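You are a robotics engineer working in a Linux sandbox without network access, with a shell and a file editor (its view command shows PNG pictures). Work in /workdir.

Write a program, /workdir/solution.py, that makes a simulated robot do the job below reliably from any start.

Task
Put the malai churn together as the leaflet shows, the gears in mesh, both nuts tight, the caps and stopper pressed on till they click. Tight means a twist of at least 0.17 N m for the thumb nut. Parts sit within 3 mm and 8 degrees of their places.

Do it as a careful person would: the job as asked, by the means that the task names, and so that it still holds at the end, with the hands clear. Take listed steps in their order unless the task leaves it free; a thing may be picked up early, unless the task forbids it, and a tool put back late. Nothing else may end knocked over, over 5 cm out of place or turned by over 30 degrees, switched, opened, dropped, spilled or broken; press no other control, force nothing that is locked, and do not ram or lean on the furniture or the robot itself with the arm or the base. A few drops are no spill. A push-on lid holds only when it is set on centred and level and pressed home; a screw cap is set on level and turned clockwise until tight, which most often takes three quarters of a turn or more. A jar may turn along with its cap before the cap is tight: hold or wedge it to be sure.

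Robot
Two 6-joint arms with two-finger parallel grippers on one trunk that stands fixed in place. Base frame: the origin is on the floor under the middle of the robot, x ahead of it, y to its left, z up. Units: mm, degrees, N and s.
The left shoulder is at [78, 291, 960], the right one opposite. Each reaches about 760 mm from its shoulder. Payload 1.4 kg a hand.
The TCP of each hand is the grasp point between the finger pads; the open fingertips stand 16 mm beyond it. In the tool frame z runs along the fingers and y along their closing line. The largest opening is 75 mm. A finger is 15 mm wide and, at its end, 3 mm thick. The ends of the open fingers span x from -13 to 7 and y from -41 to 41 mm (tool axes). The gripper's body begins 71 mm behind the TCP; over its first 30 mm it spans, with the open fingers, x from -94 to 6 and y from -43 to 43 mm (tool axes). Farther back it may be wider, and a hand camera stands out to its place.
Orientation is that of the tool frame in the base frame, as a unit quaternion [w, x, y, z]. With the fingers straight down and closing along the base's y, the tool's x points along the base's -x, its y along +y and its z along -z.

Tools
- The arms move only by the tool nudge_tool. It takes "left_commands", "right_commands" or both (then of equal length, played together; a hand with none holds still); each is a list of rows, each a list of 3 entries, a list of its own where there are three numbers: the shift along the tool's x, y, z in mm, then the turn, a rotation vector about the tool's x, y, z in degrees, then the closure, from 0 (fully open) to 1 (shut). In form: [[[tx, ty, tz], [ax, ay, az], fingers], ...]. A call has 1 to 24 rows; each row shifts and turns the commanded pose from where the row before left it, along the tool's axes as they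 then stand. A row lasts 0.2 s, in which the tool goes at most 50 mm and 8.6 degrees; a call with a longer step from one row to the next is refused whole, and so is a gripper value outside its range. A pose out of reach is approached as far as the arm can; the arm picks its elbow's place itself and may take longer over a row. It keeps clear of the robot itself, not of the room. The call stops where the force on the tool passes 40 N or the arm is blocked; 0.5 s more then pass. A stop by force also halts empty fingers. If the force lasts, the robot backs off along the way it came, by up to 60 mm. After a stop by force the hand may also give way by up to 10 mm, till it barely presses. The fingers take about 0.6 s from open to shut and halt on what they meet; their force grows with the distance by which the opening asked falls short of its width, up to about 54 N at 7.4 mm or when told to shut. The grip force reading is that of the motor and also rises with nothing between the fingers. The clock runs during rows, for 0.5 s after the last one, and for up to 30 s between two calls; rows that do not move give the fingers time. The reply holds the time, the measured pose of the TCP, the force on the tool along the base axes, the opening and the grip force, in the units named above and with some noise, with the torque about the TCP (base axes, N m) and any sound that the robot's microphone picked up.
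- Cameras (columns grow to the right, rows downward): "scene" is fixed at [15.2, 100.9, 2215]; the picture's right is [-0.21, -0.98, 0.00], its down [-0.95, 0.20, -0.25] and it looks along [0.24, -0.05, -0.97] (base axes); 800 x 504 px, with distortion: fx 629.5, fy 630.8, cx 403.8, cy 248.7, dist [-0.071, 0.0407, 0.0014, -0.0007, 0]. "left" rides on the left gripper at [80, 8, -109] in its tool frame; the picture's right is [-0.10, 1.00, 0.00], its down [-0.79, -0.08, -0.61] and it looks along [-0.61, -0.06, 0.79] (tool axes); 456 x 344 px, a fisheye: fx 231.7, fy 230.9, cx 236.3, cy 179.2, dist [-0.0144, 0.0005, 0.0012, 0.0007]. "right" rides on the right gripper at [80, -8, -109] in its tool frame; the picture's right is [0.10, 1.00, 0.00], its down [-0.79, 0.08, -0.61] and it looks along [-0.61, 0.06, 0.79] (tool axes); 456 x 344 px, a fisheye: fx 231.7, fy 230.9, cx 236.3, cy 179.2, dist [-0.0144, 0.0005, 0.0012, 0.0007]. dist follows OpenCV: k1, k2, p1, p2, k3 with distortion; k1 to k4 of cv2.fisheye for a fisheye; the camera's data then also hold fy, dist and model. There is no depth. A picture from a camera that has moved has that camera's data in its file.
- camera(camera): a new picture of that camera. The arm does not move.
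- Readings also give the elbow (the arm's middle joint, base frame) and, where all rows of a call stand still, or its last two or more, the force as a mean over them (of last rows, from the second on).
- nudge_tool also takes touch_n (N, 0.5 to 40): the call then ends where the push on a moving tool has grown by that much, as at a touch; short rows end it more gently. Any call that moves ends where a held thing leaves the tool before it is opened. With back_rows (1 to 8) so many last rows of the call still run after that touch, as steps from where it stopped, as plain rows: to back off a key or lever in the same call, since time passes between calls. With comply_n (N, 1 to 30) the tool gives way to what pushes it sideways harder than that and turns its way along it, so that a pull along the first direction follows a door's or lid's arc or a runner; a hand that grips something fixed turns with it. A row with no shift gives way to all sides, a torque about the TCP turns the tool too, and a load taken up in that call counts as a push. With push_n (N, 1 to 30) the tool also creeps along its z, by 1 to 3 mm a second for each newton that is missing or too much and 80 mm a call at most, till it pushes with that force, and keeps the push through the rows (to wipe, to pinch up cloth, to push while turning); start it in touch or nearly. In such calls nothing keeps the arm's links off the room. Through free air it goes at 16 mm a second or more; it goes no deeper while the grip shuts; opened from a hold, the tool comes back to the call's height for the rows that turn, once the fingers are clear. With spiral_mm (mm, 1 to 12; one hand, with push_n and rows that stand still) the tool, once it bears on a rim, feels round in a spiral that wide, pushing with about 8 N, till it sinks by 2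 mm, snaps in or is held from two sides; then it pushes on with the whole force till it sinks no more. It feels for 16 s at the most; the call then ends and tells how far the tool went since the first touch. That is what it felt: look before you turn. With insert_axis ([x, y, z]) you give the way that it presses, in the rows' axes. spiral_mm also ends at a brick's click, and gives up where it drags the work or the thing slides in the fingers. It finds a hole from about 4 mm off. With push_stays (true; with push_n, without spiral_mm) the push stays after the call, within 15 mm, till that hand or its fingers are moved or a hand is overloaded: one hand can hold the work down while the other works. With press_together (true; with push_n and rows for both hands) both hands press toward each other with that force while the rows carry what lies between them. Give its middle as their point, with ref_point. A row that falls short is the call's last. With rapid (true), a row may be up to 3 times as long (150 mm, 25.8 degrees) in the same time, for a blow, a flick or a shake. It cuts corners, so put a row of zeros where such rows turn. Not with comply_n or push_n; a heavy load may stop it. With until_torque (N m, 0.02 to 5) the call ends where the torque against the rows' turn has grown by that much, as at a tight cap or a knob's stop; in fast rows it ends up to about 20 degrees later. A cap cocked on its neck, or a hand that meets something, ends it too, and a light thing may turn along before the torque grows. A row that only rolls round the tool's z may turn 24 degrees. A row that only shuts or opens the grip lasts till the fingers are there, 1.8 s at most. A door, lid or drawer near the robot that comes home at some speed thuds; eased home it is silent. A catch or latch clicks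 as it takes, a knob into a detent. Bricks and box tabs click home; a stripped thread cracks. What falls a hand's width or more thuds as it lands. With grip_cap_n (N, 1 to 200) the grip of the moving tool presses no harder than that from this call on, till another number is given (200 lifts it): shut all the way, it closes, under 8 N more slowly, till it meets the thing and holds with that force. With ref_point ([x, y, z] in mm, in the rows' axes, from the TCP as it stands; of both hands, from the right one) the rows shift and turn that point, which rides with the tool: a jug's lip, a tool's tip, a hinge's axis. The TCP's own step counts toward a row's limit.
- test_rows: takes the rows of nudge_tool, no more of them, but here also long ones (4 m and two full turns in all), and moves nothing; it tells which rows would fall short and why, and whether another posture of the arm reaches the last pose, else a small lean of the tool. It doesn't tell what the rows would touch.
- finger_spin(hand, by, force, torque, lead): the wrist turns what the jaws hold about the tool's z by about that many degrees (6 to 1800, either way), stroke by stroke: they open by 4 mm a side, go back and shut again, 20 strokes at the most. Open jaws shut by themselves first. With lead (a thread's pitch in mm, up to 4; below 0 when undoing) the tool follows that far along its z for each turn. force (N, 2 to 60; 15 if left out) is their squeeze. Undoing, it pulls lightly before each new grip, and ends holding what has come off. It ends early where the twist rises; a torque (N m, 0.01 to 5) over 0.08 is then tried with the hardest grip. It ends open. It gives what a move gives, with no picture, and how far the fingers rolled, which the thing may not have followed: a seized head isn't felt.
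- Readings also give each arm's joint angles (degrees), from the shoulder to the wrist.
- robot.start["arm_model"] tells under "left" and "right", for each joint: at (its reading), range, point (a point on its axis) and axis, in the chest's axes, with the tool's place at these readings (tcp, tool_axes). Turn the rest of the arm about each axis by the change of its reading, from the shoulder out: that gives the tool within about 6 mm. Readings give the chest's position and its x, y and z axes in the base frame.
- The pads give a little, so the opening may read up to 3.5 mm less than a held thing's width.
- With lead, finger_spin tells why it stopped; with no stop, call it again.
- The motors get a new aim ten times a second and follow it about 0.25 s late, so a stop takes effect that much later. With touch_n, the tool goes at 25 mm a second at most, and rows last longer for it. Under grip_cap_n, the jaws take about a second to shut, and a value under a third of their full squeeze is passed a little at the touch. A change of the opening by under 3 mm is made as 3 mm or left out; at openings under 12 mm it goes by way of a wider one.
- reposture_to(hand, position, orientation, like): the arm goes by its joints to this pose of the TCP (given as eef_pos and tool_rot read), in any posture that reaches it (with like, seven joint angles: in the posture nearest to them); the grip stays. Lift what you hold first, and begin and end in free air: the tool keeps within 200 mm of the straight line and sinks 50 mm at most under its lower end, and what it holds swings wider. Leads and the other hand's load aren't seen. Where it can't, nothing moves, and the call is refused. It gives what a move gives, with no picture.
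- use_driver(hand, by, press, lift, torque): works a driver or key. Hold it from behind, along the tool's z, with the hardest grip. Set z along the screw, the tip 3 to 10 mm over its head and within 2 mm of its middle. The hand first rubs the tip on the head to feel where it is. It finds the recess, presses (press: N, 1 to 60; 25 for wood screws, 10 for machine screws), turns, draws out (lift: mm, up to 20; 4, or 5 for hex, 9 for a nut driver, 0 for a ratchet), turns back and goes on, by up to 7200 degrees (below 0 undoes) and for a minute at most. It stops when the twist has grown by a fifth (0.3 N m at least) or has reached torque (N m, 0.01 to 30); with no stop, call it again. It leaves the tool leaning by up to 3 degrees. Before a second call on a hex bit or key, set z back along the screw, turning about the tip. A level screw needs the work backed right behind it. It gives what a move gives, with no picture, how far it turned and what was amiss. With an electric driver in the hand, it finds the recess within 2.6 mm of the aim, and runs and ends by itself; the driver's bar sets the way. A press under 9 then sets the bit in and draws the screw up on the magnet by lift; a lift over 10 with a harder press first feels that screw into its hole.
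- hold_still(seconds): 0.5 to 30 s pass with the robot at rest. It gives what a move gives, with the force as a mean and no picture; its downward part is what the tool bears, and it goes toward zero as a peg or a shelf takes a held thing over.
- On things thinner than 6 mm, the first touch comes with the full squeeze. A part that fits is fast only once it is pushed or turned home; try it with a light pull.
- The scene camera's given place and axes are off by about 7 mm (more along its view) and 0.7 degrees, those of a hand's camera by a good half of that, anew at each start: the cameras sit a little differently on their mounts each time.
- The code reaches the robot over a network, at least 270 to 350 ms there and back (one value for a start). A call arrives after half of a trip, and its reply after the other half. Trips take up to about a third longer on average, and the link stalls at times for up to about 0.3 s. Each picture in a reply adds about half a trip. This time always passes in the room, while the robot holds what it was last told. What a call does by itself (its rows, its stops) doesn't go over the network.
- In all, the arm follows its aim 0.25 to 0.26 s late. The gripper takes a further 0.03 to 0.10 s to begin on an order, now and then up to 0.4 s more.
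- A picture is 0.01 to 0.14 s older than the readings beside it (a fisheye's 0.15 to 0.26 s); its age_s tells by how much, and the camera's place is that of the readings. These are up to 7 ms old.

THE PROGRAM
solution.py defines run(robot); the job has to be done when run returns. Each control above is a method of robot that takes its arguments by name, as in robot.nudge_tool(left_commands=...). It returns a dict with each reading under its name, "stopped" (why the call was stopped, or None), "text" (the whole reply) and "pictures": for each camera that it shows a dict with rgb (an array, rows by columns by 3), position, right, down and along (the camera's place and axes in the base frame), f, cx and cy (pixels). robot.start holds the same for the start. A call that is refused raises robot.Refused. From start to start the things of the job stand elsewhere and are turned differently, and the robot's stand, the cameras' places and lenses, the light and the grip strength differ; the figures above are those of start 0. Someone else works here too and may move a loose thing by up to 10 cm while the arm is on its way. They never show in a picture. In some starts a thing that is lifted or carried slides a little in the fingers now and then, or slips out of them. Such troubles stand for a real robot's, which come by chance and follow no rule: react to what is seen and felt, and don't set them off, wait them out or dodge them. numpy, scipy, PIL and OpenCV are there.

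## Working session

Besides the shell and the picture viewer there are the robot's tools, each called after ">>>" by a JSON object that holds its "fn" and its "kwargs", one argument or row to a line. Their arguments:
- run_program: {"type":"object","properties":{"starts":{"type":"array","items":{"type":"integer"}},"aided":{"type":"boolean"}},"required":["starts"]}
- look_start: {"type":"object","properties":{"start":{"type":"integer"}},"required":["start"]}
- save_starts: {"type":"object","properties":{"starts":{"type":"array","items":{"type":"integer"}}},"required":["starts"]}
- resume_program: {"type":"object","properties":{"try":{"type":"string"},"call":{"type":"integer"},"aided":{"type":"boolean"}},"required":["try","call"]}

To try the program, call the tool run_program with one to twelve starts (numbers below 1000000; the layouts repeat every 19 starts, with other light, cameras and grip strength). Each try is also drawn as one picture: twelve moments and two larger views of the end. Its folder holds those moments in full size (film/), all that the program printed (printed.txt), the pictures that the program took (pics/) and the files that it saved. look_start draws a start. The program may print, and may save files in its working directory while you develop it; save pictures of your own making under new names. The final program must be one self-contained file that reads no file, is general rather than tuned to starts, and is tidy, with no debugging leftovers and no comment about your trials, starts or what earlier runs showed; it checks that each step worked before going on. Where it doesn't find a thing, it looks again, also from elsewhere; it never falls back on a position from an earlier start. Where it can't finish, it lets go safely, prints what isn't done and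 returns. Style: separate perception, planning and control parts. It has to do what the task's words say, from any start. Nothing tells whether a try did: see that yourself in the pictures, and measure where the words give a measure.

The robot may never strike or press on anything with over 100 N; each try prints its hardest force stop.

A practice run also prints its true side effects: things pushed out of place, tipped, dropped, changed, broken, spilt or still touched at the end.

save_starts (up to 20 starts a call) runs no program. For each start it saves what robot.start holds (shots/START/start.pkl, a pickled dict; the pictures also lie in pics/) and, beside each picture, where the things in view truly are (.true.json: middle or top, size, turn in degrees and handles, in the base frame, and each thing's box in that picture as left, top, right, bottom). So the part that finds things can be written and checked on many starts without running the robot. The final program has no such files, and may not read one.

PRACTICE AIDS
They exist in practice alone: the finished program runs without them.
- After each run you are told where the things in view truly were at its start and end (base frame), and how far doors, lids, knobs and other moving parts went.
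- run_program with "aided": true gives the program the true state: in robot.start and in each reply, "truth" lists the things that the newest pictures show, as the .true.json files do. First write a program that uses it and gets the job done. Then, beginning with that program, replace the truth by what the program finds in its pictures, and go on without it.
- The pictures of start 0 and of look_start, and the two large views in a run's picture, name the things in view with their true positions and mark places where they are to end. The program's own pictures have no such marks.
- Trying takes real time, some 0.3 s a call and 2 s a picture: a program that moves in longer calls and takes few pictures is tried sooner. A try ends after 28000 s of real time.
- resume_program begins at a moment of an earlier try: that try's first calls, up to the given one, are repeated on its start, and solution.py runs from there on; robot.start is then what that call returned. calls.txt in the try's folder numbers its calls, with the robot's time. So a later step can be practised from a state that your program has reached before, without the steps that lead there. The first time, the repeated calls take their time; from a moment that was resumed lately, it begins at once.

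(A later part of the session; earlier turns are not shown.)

```bash
cd /workdir && cat src/e_survey.py
```

```text
# ======================================================================================================
# Perception: the table from above
# ======================================================================================================

class Plan:
    """A level grid, seen from above: rows run along x, columns along y."""

    def __init__(self, low, high, cell):
        self.cell = cell
        self.xy = np.stack(np.meshgrid(*(np.arange(a, b, cell) for a, b in zip(low, high)), indexing="ij"), -1)

    def points(self, z):
        return np.dstack([self.xy, np.full(self.xy.shape[:2], z)])

    def mosaic(self, views, z, image_of):
        """The median of the views' images laid out on the level z, and where any of them is valid."""
        layers = []
        for view in views:
            uv = view.project(self.points(z))
            layers.append(np.where(view.shows(uv), sample(image_of(view), uv), np.inf))
        layers = np.sort(layers, axis=0)
        count = np.isfinite(layers).sum(0)
        middle = np.take_along_axis(layers, np.array([(count - 1) // 2, count // 2]), 0).mean(0)
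        return np.where(count > 0, middle, 0).astype(np.float32), count > 0

    def kernel(self, outline, yaw, half):
        """A mask, half cells to each side, of an outline turned by yaw."""
        corners = np.rint((outline @ rot(EZ * yaw)[:2, :2].T / self.cell + half)[:, ::-1] * 16).astype(np.int32)
        return cv2.fillPoly(np.zeros((2 * half + 1,) * 2, np.uint8), [corners], 1, shift=4).astype(np.float32)

    def contrast(self, image, known, inner, outer, yaw=0.0):
        """For each cell, the image's mean inside the inner outline less its mean between that and the outer one."""
        half = math.ceil(np.linalg.norm(outer, axis=1).max() / self.cell)
        inside, known = self.kernel(inner, yaw, half), known.astype(np.float32)
        total = lambda values, kernel: cv2.filter2D(values, -1, kernel, borderType=cv2.BORDER_CONSTANT)
        mean = lambda kernel: total(image * known, kernel) / (total(known, kernel) + 0.1 * kernel.sum())
        return mean(inside) - mean(self.kernel(outer, yaw, half) * (1 - inside))

    def peak(self, score):
        at = np.unravel_index(np.argmax(score), score.shape)
        return float(score[at]), self.xy[at]


TOP = Plan((100, -760), (950, 760), 5.0)


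def find_board(views, side):
    """How clearly the wooden board on that side of the robot (1 left, -1 right) stands out, and the board."""
    wood, known = TOP.mosaic(views, BOARD_TOP, woodness)
    shapes, here = (rectangle(-140, 140, -125, 125), rectangle(-165, 165, -150, 150)), side * TOP.xy[..., 1] > 60
    score, xy, yaw = strongest((*TOP.peak(TOP.contrast(wood, known, *shapes, yaw) * here), yaw) for yaw in range(-40, 41, 4))
    return score, Body("board", BOARD, upright([*xy, TABLE], yaw))


def table_colour(views, boards):
    """The colour of the bare table, sampled behind the boards and between them; it serves as the camera's white."""
    a, b = (board.T[:3, 3] for board in boards)
    P = [(a + b) / 2 + [x, y, 0] for x in range(-140, 141, 20) for y in range(-120, 121, 20) if math.hypot(x, y) > 90]
    P = np.array([p for p in P if min(board.distance(p[None])[0] for board in boards) > 20])
    seen = [sample(view.light, view.project(P)[:, None])[view.shows(view.project(P)), 0] for view in views]
    seen = np.vstack(seen)
    return np.median(seen / seen.sum(1, keepdims=True), axis=0) * np.median(seen.sum(1))


def find_table_edges(views, boards):
    """The x of the table's front edge and the y of its right edge, where the wall is."""
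    bare, known = TOP.mosaic(views, TABLE, lambda view: view.tint("table"))
    x, y = TOP.xy[:, 0, 0], TOP.xy[0, :, 1]
    middle, right = np.mean([board.T[:2, 3] for board in boards], axis=0), boards[1].T[1, 3] - 140

    def onset(profile, places, allowed):
        rise = np.convolve(profile, np.r_[np.ones(8), -np.ones(8)], "same")
        return float(places[np.argmax(np.where(allowed, rise, -np.inf))])

    across, along = (y > right - 60) & (y < middle[1] + 300), np.abs(x - middle[0]) < 140
    front = onset(bare[:, across].mean(1), x, x < middle[0] - 100)
    return front, onset(bare[along].sum(0) / (known[along].sum(0) + 1), y, y < right)


def find_leaflet(views, boards):
    """How clearly the foot of the leaflet stands out behind the boards, and the leaflet."""
    pale, known = TOP.mosaic(views, TABLE + 3, lambda view: view.tint("paper"))
    shapes = rectangle(0, 40, -210, 210), rectangle(-35, 40, -230, 230)
    behind = TOP.xy[..., 0] > min(board.T[0, 3] for board in boards)
    score, xy, yaw = strongest((*TOP.peak(TOP.contrast(pale, known, *shapes, yaw) * behind), yaw) for yaw in range(-30, 31, 2))
    return score, Body("leaflet", LEAFLET, upright([*xy, TABLE], yaw))


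def find_pot(views, low, high):
    """The pot, sought by its rim between two corners, with the share of its edges that the views bear out."""
    plan = Plan(low, high, 2.0)
    steep, known = plan.mosaic(views, TABLE + RIM, steepness)
    _, xy = plan.peak(plan.contrast(steep, known, circle(60.5), circle(70)) * 60.5 ** 2
                      - plan.contrast(steep, known, circle(52.5), circle(70)) * 52.5 ** 2)
    views = nearest(views, [*xy, TABLE + RIM], 5)
    pot = Body("pot", SOLIDS["pot"], upright([*xy, TABLE]))
    fit(pot, views, information([5, 5, 0.3, 0.2, 0.2, 0.01]), reaches=(6, 4, 3))
    _, pot = strongest((support(turned, views, reach=3), turned) for turned in (pot.turned(yaw) for yaw in range(0, 180, 3)))
    return fit(pot, views, information([3, 3, 0.3, 0.2, 0.2, 3]), reaches=(3, 3, 2, 2)), pot


def find_spindle(views, boards):
    """The spindle and its holder near a corner of a board, with the share of their edges that the views bear out."""
    found = []
    for board, x, y in itertools.product(boards, (-HOLDER[0], HOLDER[0]), (-HOLDER[1], HOLDER[1])):
        holder, spindle = (Body(name, SOLIDS[name], board.T @ upright([x, y, 10])) for name in ("holder", "spindle"))
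        score = fit(spindle, nearest(views, spindle.middle, 5), information([2, 2, 0.2, 0.2, 0.2, 0.1]), [holder, spindle],
                    riders=[holder])
        found.append((score, spindle, holder))
    return strongest(found)


def nearest(views, point, count, reach=math.inf):
    """The nearest views that show a point and what is round it."""
    around = np.asarray(point) + 12 * np.array([0 * EX, EX, -EX, EY, -EY])
    distance = lambda view: np.linalg.norm(view.T[:3, 3] - point)
    return sorted((v for v in views if distance(v) < reach and v.shows(v.project(around)).all()), key=distance)[:count]


# ======================================================================================================
# Perception: telling the parts and how they lie
# ======================================================================================================

FLAT = information([4, 4, 0.3, 0.3, 0.3, 15])  # the weights of guesses for a part that stands, and for any other
LOOSE = information([4, 4, 1.5, 10, 10, 15])


def sightings(views, name, world):
    """Places where the views show a patch like the named part, the clearest first."""
    kind, plan, level = KINDS[name], Plan((60, -700), (850, 700), 2.5), BOARD_TOP + 5
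    tint, known = plan.mosaic(views, level, lambda view: view.tint(kind.colour))
    P = plan.points(level).reshape(-1, 3)
    for body in world.parts:
        known &= (body.distance(P) > 3).reshape(known.shape)
    score = plan.contrast(tint, known, circle(kind.patch), circle(1.3 * kind.patch + 14))
    score *= known & world.on_table(plan.xy)
    for _ in range(8):
        clarity, xy = plan.peak(score)
        if clarity > 0.1:
            yield np.array([*xy, level])
        score[np.linalg.norm(plan.xy - xy, axis=2) < kind.patch + 9] = 0


def centred(spot, views, name):
    """The middle of the part's coloured patch at a spot."""
    kind, reach = KINDS[name], SOLIDS[name].radius
    plan = Plan(spot[:2] - 1.6 * reach, spot[:2] + 1.6 * reach, max(1.0, reach / 20))
    tint, _ = plan.mosaic(views, spot[2], lambda view: view.tint(kind.colour))
    xy = spot[:2]
    for _ in range(4):
        weights = tint * (np.linalg.norm(plan.xy - xy, axis=2) < 1.1 * reach)
        xy = (np.tensordot(weights, plan.xy, 2) + xy) / (weights.sum() + 1)
    return np.array([*xy, spot[2]])


def ways_to_lie(name, spot, world):
    """Poses in which the part may rest at a spot, each with whether it stands flat."""
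    kind, solid = KINDS[name], SOLIDS[name]
    faces = [rot(EZ * yaw) @ rot(EX * flip) for yaw in kind.yaws for flip in (0, 180)[:1 if kind.two_faced else 2]]
    turns = [(R, True) for R in faces]
    turns += [(rot(EZ * yaw) @ R, False) for R in kind.sides for yaw in range(0, 180 if kind.two_faced else 360, 20)]
    for outward in world.ledges(spot, solid.radius):
        turns += [(rot(np.cross(EZ, outward) * angle) @ R, False) for R in faces for angle in kind.leans]
    for R, flat in turns:
        body = Body(name, solid, pose(spot - R @ kind.centre, R))
        world.set_down(body)
        yield body, flat and world.bears(body)


def likeness(body, views, others):
    """How well the body's silhouette covers its colour in the views (0 to 1)."""
    both, either, into = 0.0, 1.0, inv(body.T)
    steps = np.linspace(-1, 1, 27)
    disc = np.array([(a, b) for a in steps for b in steps if a * a + b * b <= 1])
    for view in views:
        eye = view.T[:3, 3]
        distance = np.linalg.norm(body.middle - eye)
        uv = view.project(body.middle) + disc * (body.solid.radius + 4) * view.focal / distance
        uv = uv[view.shows(uv)]
        if len(uv):
            ends = eye + view.rays(uv) * (distance + body.solid.radius)
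            covered = body.solid.hides(apply(into, ends), apply(into, eye))
            tint = sample(view.tint(KINDS[body.name].colour), uv[:, None])[:, 0]
            for other in others:
                tint[other.solid.hides(apply(inv(other.T), ends), apply(inv(other.T), eye)) & ~covered] = 0
            both, either = both + tint @ covered, either + np.maximum(tint, covered).sum()
    return both / either


def recognise(name, spot, views, world):
    """The named part as it best fits the views at a spot, and a score for that (0 to 1)."""
    kind, spot = KINDS[name], centred(spot, views, name)
    parts = [part for part in world.parts if part.distance(spot[None])[0] < SOLIDS[name].radius + 20]
    others, guesses = parts + world.boards, []
    for body, flat in ways_to_lie(name, spot, world):
        body.flat = flat
        match = slide(body, views, others, 9, (0,) if flat else (-5, -2.5, 0, 2.5))
        guesses.append((match + 0.3 * likeness(body, views, parts), body))
    guesses = [body for _, body in sorted(guesses, key=lambda guess: -guess[0])]
    fitted = []
    for body in guesses[:6] + [body for body in guesses[6:] if body.flat][:2]:
        borne = fit(body, views, FLAT if body.flat else LOOSE, others, (4, 3, 3, 2, 2))
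        fitted.append(((2 * borne + likeness(body, views, parts)) / 3 + 0.03 * body.flat, body))
    score, body = strongest(fitted)
    if kind.twins:
        _, twin = strongest((support(twin, views, others), twin) for twin in map(body.turned, kind.twins))
        body.T = twin.T
        score = (2 * fit(body, views, FLAT if body.flat else LOOSE, others, (2, 2)) + likeness(body, views, parts)) / 3
    if kind.two_faced and tilt(body.T) > 90:
        body.T = body.T @ pose(EZ * 2 * kind.centre[2], rot(EX * 180))
    return score, body


# ======================================================================================================
# Perception: the part in the hand, and the churn as it grows
# ======================================================================================================

def see_held(view, spread):
    """Fits the part in the hand anew, given how far it may have moved there. Returns the share borne out."""
    held = view.held
    held.body.T = view.tool @ held.T
    weight = information(spread, view.tool[:3, :3], held.body.T[:3, :3] @ held.grip.pinch)
    score = fit(held.body, [view], weight + spin_lock(held.body), reaches=(5, 3, 2, 2), slop=VIEW_SLOP / 10)
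    before, held.T = held.T, inv(view.tool) @ held.body.T
    log(' held %.2f' % score, difference(held.T, before), 'off grip', difference(held.T, inv(held.grip.T)))  #D
    return score


def spin_lock(body):
    """A weight that keeps a round part from being turned about its own axis."""
    is_round = body.name in KINDS and KINDS[body.name].round and body.name != "lid"
    return information([1e3, 1e3, 1e3, 1e3, 1e3, 0.1 if is_round else 1e3], body.T[:3, :3])


class Churn:
    """The pot with the parts that are on it so far."""

    def __init__(self, pot):
        self.parts, self.hosts, self.views = [pot], {}, []

    def __getitem__(self, name):
        return next((part for part in self.parts if part.name == name), None)

    def add(self, part, place):
        self.parts.append(part)
        self.hosts[part], self.views = self[place.host], []

    def borne_by(self, host):
        return [body for part in self.hosts if self.hosts[part] is host for body in (part, *self.borne_by(part))]

    def seat(self, place, yaw, above=0.0):
        return self[place.host].T @ upright((*place.xy, place.z + above), yaw)

    def mouth(self, place, k, yaw, above=0.0):
        host, top = place.mouths[k]
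        return pose(apply(self[host].T, (*place.xy, top + above)), self.seat(place, yaw)[:3, :3])

    def yaws(self, place):
        """The yaws that suit a place; for the small gear, those at which its teeth fall between the crank's."""
        if place.name != "gear":
            return place.yaws
        crank, spindle = self["crank"].T, self["spindle"].T
        line = heading(spindle[:3, 3] - crank[:3, 3])
        clash = lambda yaw: abs(wrap((heading(crank[:3, 0]) - line) * 26 / 360 + (heading(spindle[:3, 0]) + yaw - line) / 36 - 0.5, 1))
        return sorted(place.yaws, key=clash)[:2]

    def refit(self, body, views, weight, guess=None, riders=(), reaches=(3, 2, 2)):
        before = body.T
        score = fit(body, views, weight, self.parts, reaches, guess, riders)
        move([part for part in self.borne_by(body) if part not in riders], body.T @ inv(before))
        return score

    def see(self, view, wide=False):
        """Fits the pot, the lid and the spindle to a new picture. Returns the share borne out."""
        pot, lid, spindle = self["pot"], self["lid"], self["spindle"]
        before, level = pot.T, upright((*pot.T[:2, 3], TABLE), heading(pot.T[:3, 0]))
        borne = self.refit(pot, [view], information([4, 4, 1, 0.3, 0.3, 4]), level, [lid] if lid else [],
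                           (8, 5, 3, 2, 2) if wide else (3, 2, 2))
        move(self.views, pot.T @ inv(before))
        self.views = self.views[-2:] + [view]
        log(' pot %.2f' % borne, difference(pot.T, before), pot.T[:3, 3])  #D
        if lid:
            score = self.refit(lid, self.views, information([0.4, 0.4, 0.2, 0.1, 0.1, 0.4]))
            log(' lid %.2f' % score, difference(inv(pot.T) @ lid.T, pose()))  #D
        if spindle:
            guess = pose(apply(pot.T, EZ * (SOCKET_TOP - COLLAR)), swing(spindle.T[:3, 2], pot.T[:3, 2]) @ spindle.T[:3, :3])
            score = self.refit(spindle, self.views, information([0.4, 0.4, 0.2, 1, 1, 1.5], None, COLLAR * EZ), guess,
                               reaches=(4, 3, 2, 2))
            log(' spindle %.2f' % score, 'yaw %.1f' % heading((inv(pot.T) @ spindle.T)[:3, 0]), 'top', apply(inv(pot.T) @ spindle.T, EZ * SPINDLE_TOP))  #D
        return borne
```

```bash
cd /workdir && cat src/f_planning.py
```

```text
# ======================================================================================================
# Planning: free ways and places to look from
# ======================================================================================================

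ROOMY = 30.0  # clearances are not told apart beyond this
CRUISE = TABLE + 55  # no loose part reaches higher, wherever it may have got to


def gap_between(a, b):
    return (cdist(a[:, :3], b[:, :3]) - a[:, 3:] - b[:, 3]).min()


class World:
    """Everything that is known to stand on the table or in the robot's way."""

    def __init__(self):
        self.fixtures, self.boards, self.parts = [Body("slab", SLAB, pose())], [], []
        self.front = self.wall = -math.inf

    @property
    def bodies(self):
        return self.fixtures + self.boards + self.parts

    def swapped(self, part, other):
        """A copy of this world with another body instead of a part."""
        world = copy.copy(self)
        world.parts = [other if body is part else body for body in self.parts]
        return world

    def near(self, body):
        """The other bodies that may hide some of this one."""
        return [b for b in self.boards + self.parts if b is not body and b.distance(body.middle[None])[0] < body.solid.radius + 30]

    def on_table(self, xy, margin=0.0):
        """Whether these places are on the table, and not behind the leaflet's foot or far from both boards."""
        P = np.concatenate([xy, np.full(xy.shape[:-1] + (1,), TABLE + 5)], -1).reshape(-1, 3)
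        near = np.min([board.distance(P) for board in self.boards], axis=0) < 230
        clear = np.min([body.distance(P) for body in self.fixtures], axis=0) > margin
        return (near & clear & (P[:, 0] > self.front + margin) & (P[:, 1] > self.wall + margin)).reshape(xy.shape[:-1])

    def ground(self, P):
        """The height of the table or the board under each point."""
        on = [np.all(np.abs(apply(inv(board.T), P)[:, :2]) < BOARD.high[:2] - 1, axis=1) for board in self.boards]
        return np.where(np.any(on, axis=0), BOARD_TOP, TABLE)

    def set_down(self, body):
        P = apply(body.T, body.solid.points)
        body.T = shifted(body.T, EZ * (self.ground(P) - P[:, 2]).max())

    def bears(self, body):
        """Whether the ground is right under the body's middle, and not only under its rim."""
        return apply(body.T, body.solid.points)[:, 2].min() < self.ground(body.middle[None])[0] + 1

    def ledges(self, point, reach):
        """The outward directions of the boards' edges that are within reach of a point."""
        for board in self.boards:
            local = apply(inv(board.T), point)
            beyond = np.abs(local[:2]) - BOARD.high[:2]
            for k in (0, 1):
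                if abs(beyond[k]) < reach and beyond[1 - k] < reach:
                    yield board.T[:3, k] * np.sign(local[k])

    def ledge_distance(self, P):
        beyond = [(np.abs(apply(inv(board.T), P)[:, :2]) - BOARD.high[:2] + 1).max(1) for board in self.boards]
        return np.abs(beyond).min(0)

    def room(self, P, part):
        """How far each point is from all that stands on the table, the part and the boards apart."""
        return np.min([body.distance(P) for body in self.fixtures + self.parts if body is not part], axis=0)

    def clearance(self, balls, ignore=(), floor=TABLE):
        gap = min(ROOMY, (balls[:, 2] - balls[:, 3]).min() - floor, (balls[:, 1] - balls[:, 3]).min() - self.wall - 10)
        for body in self.bodies:
            if body not in ignore:
                near = np.linalg.norm(balls[:, :3] - body.middle, axis=1) - balls[:, 3] < body.solid.radius + gap
                if near.any():
                    gap = min(gap, (body.distance(balls[near, :3]) - balls[near, 3]).min())
        return gap


class Planner:
    """Plans for one arm, with the other arm at its resting place."""

    def __init__(self, world, arm, width=None, ignore=()):
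        self.world, self.arm, self.kin = world, arm, arm.kin
        self.hand = hand_balls(arm.width if width is None else width)
        self.hand[self.hand[:, 2] < -30, 3] += 3.0
        self.ignore, self.cargo = list(ignore), np.zeros((0, 4))
        if arm.held:
            points = arm.held.body.solid.points
            points = apply(arm.held.T, points[::len(points) // 120 + 1])
            self.cargo = np.c_[points, np.zeros(len(points))]
            self.ignore.append(arm.held.body)
        other = arm.rig.other(arm)
        strangers = other.balls(other.home)
        self.strangers = strangers[(strangers[:, 3] > 6) | (np.arange(len(strangers)) % 4 == 0)]

    def clearance(self, q, laden=True, floor=TABLE):
        T = self.kin.fk(q)
        hand = np.vstack([carried(T, self.hand)] + [carried(T, self.cargo)] * laden)
        upper, fore = self.kin.link_balls(q)
        balls = np.vstack([hand, fore])
        return min(self.world.clearance(balls, self.ignore, floor), gap_between(balls, self.strangers) - 8.0,
                   gap_between(hand, upper) + 8.0)

    def rate(self, T, away=None):
        """How well the tool can stand at T and come there from T shifted by away; None if it can't."""
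        away = -30 * T[:3, 2] if away is None else away
        q = self.kin.ik(T)
        if q is None or self.clearance(q, False) < -1.2:
            return None
        high, near = (self.kin.ik(shifted(T, d)) for d in (away, 5 * unit(away)))
        if high is None or near is None:
            return None
        room = min(self.clearance(near, False), self.clearance(high, False))
        slack = min(np.minimum(p - self.kin.limits[:, 0], self.kin.limits[:, 1] - p).min() for p in (q, high))
        return None if room < 1.0 else min(room, 6.0) + min(slack, 20) / 5 - abs(q[5]) / 40 - max(0, 45 - q[2]) / 10

    def straight(self, A, B, step=15.0):
        """Postures along a straight line of the tool, or None."""
        x = difference(B, A)
        count = math.ceil(max(np.linalg.norm(x[:3]) / step, np.linalg.norm(x[3:]) / 5, 1))
        leg = [self.kin.ik(nudged(A, x * k / count), 0.0) for k in range(1, count + 1)]
        return None if any(q is None for q in leg) else leg

    def sweep(self, a, b):
        """Postures between two postures."""
        count = math.ceil(max(np.abs(b - a)[:3].max() / 2.5, np.abs(b - a).max() / 7, 1))
        return [a + (b - a) * k / count for k in range(1, count + 1)]

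    def raised(self, q, height):
        """A leg from the posture up to a height; it draws the hand in or out where that is out of reach."""
        T = self.kin.fk(q)
        if height < T[2, 3] + 5:
            return []
        inward = unit((self.kin.foot - T[:3, 3]) * [1, 1, 0])
        for pull in (0, 8, 20, -20, 45, -45, 80, -80, 130):
            leg = self.straight(T, shifted(T, inward * pull + EZ * (height - T[2, 3])))
            if leg:
                return leg
        return None

    def route(self, start, goal, margin=15.0, cruise=CRUISE):
        """Legs that bring the arm from posture to posture by the lowest free way, or None."""
        ends = [min(margin, self.clearance(q)) - 2.0 for q in (start, goal)]
        free = lambda leg, gap, floor=TABLE: all(self.clearance(q, floor=floor) >= gap for q in leg[::-1])
        low = min(self.kin.fk(q)[2, 3] for q in (start, goal))
        for height in low + np.array([0, 25, 50, 80, 110, 140, 180, 230, 290]):
            up, down = self.raised(start, height), self.raised(goal, height)
            if up is None or down is None:
                continue
            across = self.sweep((up or [start])[-1], (down or [goal])[-1])
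            short = np.abs(across[-1] - start).max() < 8
            if (free(across, min(ends)) if short else free(across, margin - 2.0, cruise - margin)) \
                    and free(up, ends[0]) and free(down, ends[1]):
                return [leg for leg in (up, across, down[-2::-1] + [goal] if down else []) if leg]
        return None

    def detour(self, start, goal):
        """Legs from posture to posture by way of the arm's resting place, or None."""
        halves = self.route(start, self.arm.home, 8.0), self.route(self.arm.home, goal, 8.0)
        return None if None in halves else halves[0] + halves[1]

    def viewpoint(self, target, size, bearing):
        """A posture from which the camera sees all within size of the target, looking about along the bearing."""
        outward = heading(target - self.kin.foot)
        tall = [body for body in self.world.parts if body.distance(target[None])[0] > 12]
        for distance in (115 + size) * np.array([1, 1.15, 1.35, 1.65, 2.1]):
            above = min(26.0, 40 - math.degrees(size / distance))
            for slope, swerve in ((36, 0), (36, 20), (36, -20), (48, 0), (22, 0), (48, 30), (48, -30), (8, 0)):
                eye = target + rot(EZ * (bearing + swerve)) @ rot(-EY * slope) @ EZ * distance
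                if any(body.solid.hides(apply(inv(body.T), target[None]), apply(inv(body.T), eye))[0] for body in tall):
                    continue
                for rise, turn in itertools.product((above, above - 10), (0, 0.4)):
                    yaw = bearing + swerve + turn * wrap(outward - bearing - swerve)
                    R = rot(EZ * yaw) @ rot(-EY * (slope + rise - 37)) @ DOWN
                    q = self.kin.ik(pose(eye - R @ self.arm.mount[:3, 3], R))
                    if q is not None and self.clearance(q, floor=CRUISE - 18) >= 18:
                        return q
        return None


# ======================================================================================================
# Planning: grips, and places to put things down
# ======================================================================================================

def side_grips(part):
    """The grips from any side that suit how the part lies, each with how far the tool leans for it."""
    R, foot = part.T[:3, :3], apply(part.T, part.solid.points)[:, 2].min()
    for grip in itertools.chain(*(from_any_side(*pinch) for pinch in PINCHES[part.name])):
        closing, along = R[2] @ grip.T[:3, 1:3]
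        if abs(closing) < 0.27 and along < -0.55:
            balls = carried(grip.T, hand_balls(grip.width + 2))
            if lowest(part.T, balls) > foot - 1.2 and (part.solid.distance(balls[:, :3]) - balls[:, 3]).min() > -1:
                yield grip, math.degrees(math.acos(min(-along, 1)))


def lowest(T, balls):
    return (apply(T, balls[:, :3])[:, 2] - balls[:, 3]).min()


def plan_mount(world, arm, part, churn, place):
    """The best grip and yaw with which the arm can take the part straight to its place, or None."""
    grips = UPRIGHT_GRIPS[part.name] if tilt(part.T) < 4 else []
    if part.name == "spindle" and not grips:
        grips = [grip for grip, _ in side_grips(part) if lean(grip.T) < 50]
    found, rated = [], {}
    for grip in grips:
        first = Planner(world, arm, grip.width + 12, [part]).rate(part.T @ grip.T)
        placer = Planner(world, arm, grip.width + 8, [part])
        for yaw in churn.yaws(place) if first is not None else ():
            seat = churn.seat(place, yaw, place.drop)
            key = tuple(np.round((seat @ grip.T)[:3].ravel(), 2))
            if key not in rated:
                rated[key] = placer.rate(seat @ grip.T, churn.mouth(place, 0, yaw, 28)[:3, 3] - seat[:3, 3])
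                if rated[key] is not None and place.home == "screw":
                    rated[key] -= abs(arm.kin.ik(seat @ grip.T)[5]) / 10
            if rated[key] is not None:
                found.append((first + rated[key] - grip.cost, grip, yaw))
    return strongest(found)


def transfers(world, arm, part, options, count):
    """The first workable ones of some options, each (cost, grip, poses for the part), as (score, grip, pose)."""
    planners = functools.lru_cache(lambda width: Planner(world, arm, width + 12, [part]))
    picks = functools.lru_cache(None)(lambda grip: planners(grip.width).rate(part.T @ grip.T))
    found = []
    for cost, grip, poses in sorted(options, key=lambda option: option[0]):
        if picks(grip) is not None:
            rated = [(planners(grip.width).rate(T @ grip.T), T) for T in poses]
            workable = [(picks(grip) + rating - cost, grip, T) for rating, T in rated if rating is not None]
            found, count = found + workable, count - bool(workable)
            if count == 0:
                break
    return sorted(found, key=lambda option: -option[0])


def free_spots(world, arm, part):
    """A few places apart from each other where the part can be put down within easy reach, the best first."""
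    xy, radius = Plan((150, -600), (600, 650), 15.0).xy.reshape(-1, 2), part.solid.radius
    P = np.c_[xy, np.zeros(len(xy))][world.on_table(xy, radius + 35)]
    P[:, 2] = world.ground(P)
    room, ledge = world.room(P + 8 * EZ, part) - radius, world.ledge_distance(P) - min(radius, 60)
    score = np.minimum(room, 50) + np.minimum(ledge, 30) + 2 * (P[:, 2] - TABLE) - np.abs(level_distance(P, arm.kin.foot) - 350) / 4
    score[(room < 5) | (ledge < 3)] = -np.inf
    for _ in range(3):
        if np.isfinite(score).any():
            spot = P[np.argmax(score)]
            yield spot
            score[level_distance(P, spot) < 60] = -np.inf


def ways_down(part, grips, spot, tilts):
    """Options for putting the part down at a spot, tilted by one of the tilts so that the tool leans the less."""
    kind = KINDS[part.name]
    for grip, pick_lean in grips:
        flip = rot(EX * 180) if kind.two_faced and grip.T[2, 2] > 0 else np.eye(3)
        along = flip @ grip.T[:3, 2]
        axis = unit(np.cross(along, -EZ)) if abs(along[2]) < 0.999 else flip @ grip.T[:3, 1]
        for angle in tilts:
            R = rot(axis * angle) @ flip
            T = pose(-R @ kind.centre * [1, 1, 0] - EZ * (part.solid.points @ R[2]).min(), R)
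            put_lean = lean(T @ grip.T)
            if put_lean < 64 and lowest(T @ grip.T, hand_balls(grip.width + 4)) > -1:
                cost = grip.cost + (pick_lean / 30) ** 2 + (put_lean / 30) ** 2 + abs(wrap(angle, 90)) / 8
                yield cost, grip, (upright(spot, yaw) @ T for yaw, T in zip(range(0, 360, 20), itertools.repeat(T)))


def plan_restage(world, arm, part, directly=False):
    """A grip, and a pose in which to put the part down, so that it stands within easy reach or is a step nearer to that."""
    kind, grips, spots = KINDS[part.name], list(side_grips(part)), list(free_spots(world, arm, part))
    for spot in spots[:1 if directly else None]:
        found = transfers(world, arm, part, ways_down(part, grips, spot, range(0, kind.rights + 1, 5)), 1 if directly else 6)
        if found:
            return found[0]
    for spot in spots if kind.sides and not directly else ():
        for option in transfers(world, arm, part, ways_down(part, grips, spot, (80, 90, 100)), 4)[:12]:
            T = option[2]
            lying = part.at(pose(T[:3, 3], swing(T[:3, 2], unit(T[:3, 2] * [1, 1, 0])) @ T[:3, :3]))
            if plan_restage(world.swapped(part, lying), arm, lying, True):
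                return option
    return None


def awkwardness(T, arms):
    """By how much the places on a pot at T are too far from the arms, or too near."""
    middles = [level_distance(T[:3, 3], arm.kin.foot) for arm in arms]
    studs = level_distance(apply(T, [[STUD, 0, 0], [-STUD, 0, 0]]), arms[1].kin.foot)
    return max(*middles, studs.max() - 15, 400) - 400 + 290 - min(*middles, 290)


def plan_pot(world, arms, pot):
    """An arm, a grip and a pose that bring the pot within easy reach of both arms, or None if that gains little."""
    xy = Plan((220, -150), (460, 151), 10.0).xy.reshape(-1, 2)
    P = np.c_[xy, np.full(len(xy), TABLE)][world.on_table(xy, 80)]
    P = P[(world.ground(P) == TABLE) & (world.ledge_distance(P) > 72)]
    goals = [(awkwardness(T, arms) + 2 * max(0, 115 - room) + level_distance(p, pot.T[:3, 3]) / 20 + abs(turn) / 10, T)
             for p, room in zip(P, world.room(P + 15 * EZ, pot)) if room > 75
             for turn in (0, 25, -25, 50, -50) for T in [upright(p, heading(pot.T[:3, 0]) + turn)]]
    goals = sorted((goal for goal in goals if goal[0] < awkwardness(pot.T, arms) - 25), key=lambda goal: goal[0])[:60:4]
    options = [(cost / 5 + (pick_lean / 15) ** 2, grip, [T]) for grip, pick_lean in side_grips(pot) for cost, T in goals]
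    plans = [(score, arm, grip, T) for arm in arms for score, grip, T in transfers(world, arm, pot, options, 12)[:1]]
    return strongest(plans)
```

```bash
cd /workdir && cat src/g_control.py
```

```text
# ======================================================================================================
# Control
# ======================================================================================================

class Trouble(Exception):
    """A step did not go as planned; the job looks again and tries anew."""


class Friction:
    """Learns by how many degrees each joint's aim must lead it to make it move, up or down, under a given load."""

    USUAL = np.array([[0.43, 0, 0, 0], [0.34, 0.15, -0.03, 0], [0.86, 0.04, 0.02, -0.28], [1.1, 0.27, -0.08, 0],
                      [0.99, 0.38, -0.19, 0], [0.9, 0, 0, 0]])

    def __init__(self):
        self.terms = self.USUAL.copy()
        self.doubt = np.tile(np.diag(np.array([0.12, 0.015, 0.015, 0.1]) ** 2), (6, 1, 1))

    @staticmethod
    def features(way, load):
        return np.c_[way, way * np.abs(load), load, np.ones(6)]

    def lead(self, way, load):
        """The way is 1 or -1 for a joint that is to move, and 0 for one that is to rest without strain."""
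        return (self.terms * self.features(way, load)).sum(1)

    def learn(self, way, load, lead):
        misses = np.clip(lead - self.lead(way, load), -0.5, 0.5)
        for j, f in enumerate(self.features(way, load)):
            if way[j]:
                self.doubt[j, 3, 3] += 0.02 ** 2
                gain = self.doubt[j] @ f / (f @ self.doubt[j] @ f + 0.17 ** 2)
                self.terms[j] += gain * misses[j]
                self.doubt[j] -= np.outer(gain, f @ self.doubt[j])


def row_count(A, B, shift=45.0, turn=8.0):
    x = difference(B, A)
    return max(np.linalg.norm(x[:3]) / shift, np.linalg.norm(x[3:]) / turn)


class Arm:
    """One arm: its joints as read (q), its joints as last told (aim), and ways to move it in spite of friction."""

    STIFFNESS = np.radians([80.0, 80.0, 80.0, 4.7, 4.7, 4.4])  # N m a degree
    WINDUP = np.array([0.18, 0.07, 0.04, 0.13, 0.17, 0.08])  # how far a moving link trails its motor

    def __init__(self, rig, hand, start):
        self.rig, self.hand = rig, hand
        self.kin = Kinematics(start["arm_model"][hand], np.round(start["chest position"], -1))
        self.friction = Friction()
        self.read(start)
        self.aim, self.closure = self.reading.copy(), 0.0
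        self.q, self.way = self.reading.copy(), np.zeros(6)
        self.held, self.burden, self.white = None, 0.0, None
        self.home = self.station(260, 335, 1000, 10, 0)
        self.breakaway = np.array([1.7, 1.7, 1.2])
        self.mount = inv(self.kin.nominal(self.reading)) @ camera_pose(start["pictures"][hand])

    # --- readings ---

    def read(self, reply):
        """Takes the joint angles, made finer by the tool's pose, which is given with more digits."""
        q = np.array(reply[self.hand + "_joint angles"])[REAL_JOINTS]
        T = pose(reply[self.hand + "_eef_pos"], Rotation.from_quat(np.roll(reply[self.hand + "_tool_rot"], -1)).as_matrix())
        weights = 1 / np.array([0.06, 0.06, 0.06, 0.05, 0.05, 0.05])
        A = np.vstack([self.kin.jacobian(q) * weights[:, None], np.eye(6) / 0.035])
        misfit = np.concatenate([difference(T, self.kin.nominal(q)) * weights, np.zeros(6)])
        self.reading = q + np.linalg.lstsq(A, misfit, rcond=None)[0]
        self.width = reply[self.hand + "_width"]
        self.force = np.array(reply.get(self.hand + "_mean force", reply[self.hand + "_ft_force"]))

    def settle_reading(self):
        """The motors run ahead of the links by their backlash and wind-up."""
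        strain = self.aim - self.reading
        self.q = self.reading - np.array([0, 0.06, 0.04, 0.12, 0.16, 0.1]) * strain
        self.q[0] -= 0.18 * math.tanh(strain[0] / 0.12)

    @property
    def T(self):
        return self.kin.fk(self.q)

    def balls(self, q):
        return np.vstack([carried(self.kin.fk(q), hand_balls(self.width)), *self.kin.link_balls(q)])

    def station(self, x, y, z, yaw, outward):
        """The posture for a pose of the tool on the arm's own side of the robot."""
        side = 1 if self.hand == "left" else -1
        return self.kin.ik(pose([x, side * y, z], rot(EZ * side * yaw) @ rot(-EY * outward) @ DOWN))

    def strain_for(self, q, force, point=(0, 0, 0)):
        """How far the aim must lead the joints for a point of the tool to exert a force."""
        return np.degrees(self.kin.jacobian(q, point)[:3].T @ force) / 1000 / self.STIFFNESS

    def lead(self, q, way):
        lead = self.friction.lead(way, self.kin.gravity(q))
        return lead + self.strain_for(q, EZ * self.burden, self.held.T[:3, 3]) if self.burden else lead

    # --- moves ---

    def send(self, aims, **options):
        """Plays the aims, one a row."""
        rows, ends, last = [], [], self.aim
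        for aim in aims:
            count = max(1, math.ceil(row_count(self.kin.nominal(last), self.kin.nominal(aim), 48.0, 8.3)))
            ends += [last + (aim - last) * k / count for k in range(1, count + 1)]
            last = aim
        poses = [self.kin.nominal(q) for q in [self.aim] + ends]
        for A, B in zip(poses, poses[1:]):
            step = inv(A) @ B
            rows.append([step[:3, 3].tolist(), rotvec(step[:3, :3]).tolist(), self.closure])
        for k in range(0, len(rows), 24):
            self.aim = ends[k:k + 24][-1]
            reply = self.rig.call("nudge_tool", **{self.hand + "_commands": rows[k:k + 24]}, **options)
            if reply["stopped"] or "out of reach" in reply["text"]:
                self.regain()
                raise Trouble(f"the {self.hand} arm fell short: {reply['stopped'] or 'out of reach'}")
        return reply

    def regain(self):
        """After a call that ended early the aim is not known; this sets it anew."""
        self.aim, T = self.reading.copy(), self.kin.nominal(self.reading)
        orientation = np.roll(Rotation.from_matrix(T[:3, :3]).as_quat(), 1)
        try:
            self.rig.call("reposture_to", hand=self.hand, position=T[:3, 3].tolist(), orientation=orientation.tolist(),
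                          like=np.insert(self.aim, 2, 0).tolist())
        except self.rig.robot.Refused as refusal:
            log('REFUSED', refusal)  #D
            self.settle_reading()

    def follow(self, *legs, pace=1.0, free=True):
        """Moves along each leg (a list of postures), easing in and out; pace is a share of the top speed."""
        aims, way, last = [], np.zeros(6), self.q
        for leg in legs:
            leg = np.array([last, *leg])
            poses = [self.kin.nominal(q) for q in leg]
            marks = np.cumsum([0] + [row_count(A, B, 40 * pace, 7.2 * pace) + 1e-6 for A, B in zip(poses, poses[1:])])
            count = math.ceil(marks[-1] + min(4.0, 1.5 + 2 * math.sqrt(marks[-1])))
            speeds = np.minimum(np.minimum(np.arange(1, count + 1) / 2, (np.arange(count, 0, -1) / 4) ** 1.5), 1)
            stops = np.cumsum(speeds) / speeds.sum() * marks[-1]
            if aims and len(aims) + count > 22:
                self.send(aims)
                aims = []
            for q in np.array([np.interp(stops, marks, column) for column in leg.T]).T:
                way = np.clip(way + 10 * (q - last), -1, 1)
                aims.append(q + self.lead(q, way) + self.WINDUP * way)
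                last = q
        self.way = way
        self.send(aims + aims[-1:])
        if free and not self.held:
            moved = np.abs(leg[-1] - leg[len(leg) // 2 - 1]) > 1.5
            self.friction.learn(way * (np.abs(way) == 1) * moved, self.kin.gravity(last), self.aim - self.reading)

    def resting_aim(self):
        """An aim under which no joint creeps: the wrist slack, the other joints half strained."""
        return self.reading + self.lead(self.q, self.way * [0.55, 0.15, 0.0, 0, 0, 0])

    def relax(self):
        self.send([self.resting_aim()])

    def trim(self, point, goal, turn=None, within=0.35):
        """Taps the wrist till a point of the tool is plumb over the goal and the tool has turned by turn degrees."""
        start = self.T
        for _ in range(7):
            T = self.T
            left = 0.0 if turn is None else turn - difference(T, start)[5]
            miss = (goal - apply(T, point))[:2]
            if np.linalg.norm(miss) < within and abs(left) < 0.4:
                return True
            J = self.kin.jacobian(self.q, point)[[0, 1, 5], 3:]
            steps = np.linalg.solve(J, [*miss, left])
            way = np.sign(steps) * (np.abs(steps) * np.maximum(np.linalg.norm(J[:2], axis=0), 0.5) > 0.5 * within)
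            rest, before = self.resting_aim(), self.q
            tap = way * (self.breakaway + np.minimum(np.abs(steps), 1.5) / 0.45)
            self.send([rest + [0, 0, 0, *tap], rest + [0, 0, 0, *(way * np.abs(steps) / 2)]])
            done = (self.q - before)[3:]
            log('   trim', miss, steps, done, (self.q - before)[:3], self.breakaway)  #D
            self.breakaway += np.clip(way * (steps - done), -0.3, 0.3) * (np.abs(steps) < 0.8)
        return False

    def drift(self, point):
        """How a point of the tool goes for each millimetre of a dip."""
        way = self.kin.jacobian(self.q, point)[:3, 1]
        return way / -way[2]

    def dip(self, depth, point=(0, 0, 0)):
        """Lowers the tool by the shoulder alone, which keeps what has been trimmed. Returns how far it sank."""
        height = apply(self.T, point)[2]
        self.way[1] = 1.0
        rest, aim = self.resting_aim(), self.resting_aim()
        aim[1] = self.reading[1] + self.lead(self.q, self.way)[1] - depth / self.kin.jacobian(self.q, point)[2, 1]
        count = 2 + math.ceil(depth / 3)
        self.send([rest + (aim - rest) * (1 - (1 - k / count) ** 1.6) for k in range(1, count + 1)])
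        return height - apply(self.T, point)[2]

    def press(self, force):
        """Presses down with a force that grows slowly, and eases off again. Tells whether something clicked."""
        rest = self.reading + self.lead(self.q, np.zeros(6))
        pressing = self.reading + self.lead(self.q, np.array([0, 1, 1, 0, 0, 0])) + self.strain_for(self.q, -EZ * force)
        heard = self.send([rest + (pressing - rest) * min(k / 8, 1) for k in range(1, 10)])["text"].partition("heard:")[2]
        log('   press', force, self.force, self.T[:3, 3], 180 - tilt(self.T), self.width, heard)  #D
        self.way = np.zeros(6)
        aim, rest = self.aim, self.resting_aim()
        self.send([aim + (rest - aim) * k / 4 for k in range(1, 5)])
        return "snap" in heard or "click" in heard

    def wiggle(self, point, radius, twist):
        """Stirs a point of the tool round by the wrist and twists the tool to and fro, while the arm bears down."""
        J, rest = self.kin.jacobian(self.q, point)[[0, 1, 5], 3:], self.aim
        aims = []
        for a in np.radians(np.arange(0, 630, 45)):
            steps = np.linalg.solve(J, [radius * math.cos(a), radius * math.sin(a), twist * math.sin(a * 4 / 7)])
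            aims.append(rest + [0, 0, 0, *(steps + 1.1 * np.tanh(steps / 0.15))])
        self.send(aims + [rest])

    def spin(self, torque, lead):
        """Turns what the fingers hold clockwise, stroke by stroke. Tells why that stopped."""
        reply = self.rig.call("finger_spin", hand=self.hand, by=1080, force=15, torque=torque, lead=lead)
        log(' SPIN', reply["stopped"], reply["text"][reply["text"].find("fingers rolled"):].replace("\n", "; "), self.T[:3, 3], self.q[5])  #D
        self.closure, self.way = float(np.clip(1 - self.width / OPEN, 0, 1)), np.zeros(6)
        self.regain()
        return reply["stopped"]

    def open_to(self, width):
        self.closure = float(np.clip(1 - width / OPEN, 0, 1))
        self.send([self.aim])

    def look(self):
        picture, other = self.rig.call("camera", camera=self.hand)["pictures"][self.hand], self.rig.other(self)
        return View(picture, self, other.balls(other.q))


class Rig:
    """The robot: both arms, kept up to date from each reply."""

    def __init__(self, robot):
        self.robot = robot
        self.arms = [Arm(self, hand, robot.start) for hand in HANDS]

    def other(self, arm):
        return self.arms[1 - self.arms.index(arm)]

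    def call(self, name, **arguments):
        reply = getattr(self.robot, name)(**arguments)
        if name != "camera":
            if "heard" in reply["text"] or reply["stopped"]: log('   !!', reply["stopped"], reply["text"].partition("heard:")[2])  #D
            for arm in self.arms:
                arm.read(reply)
                arm.settle_reading()
        return reply
```

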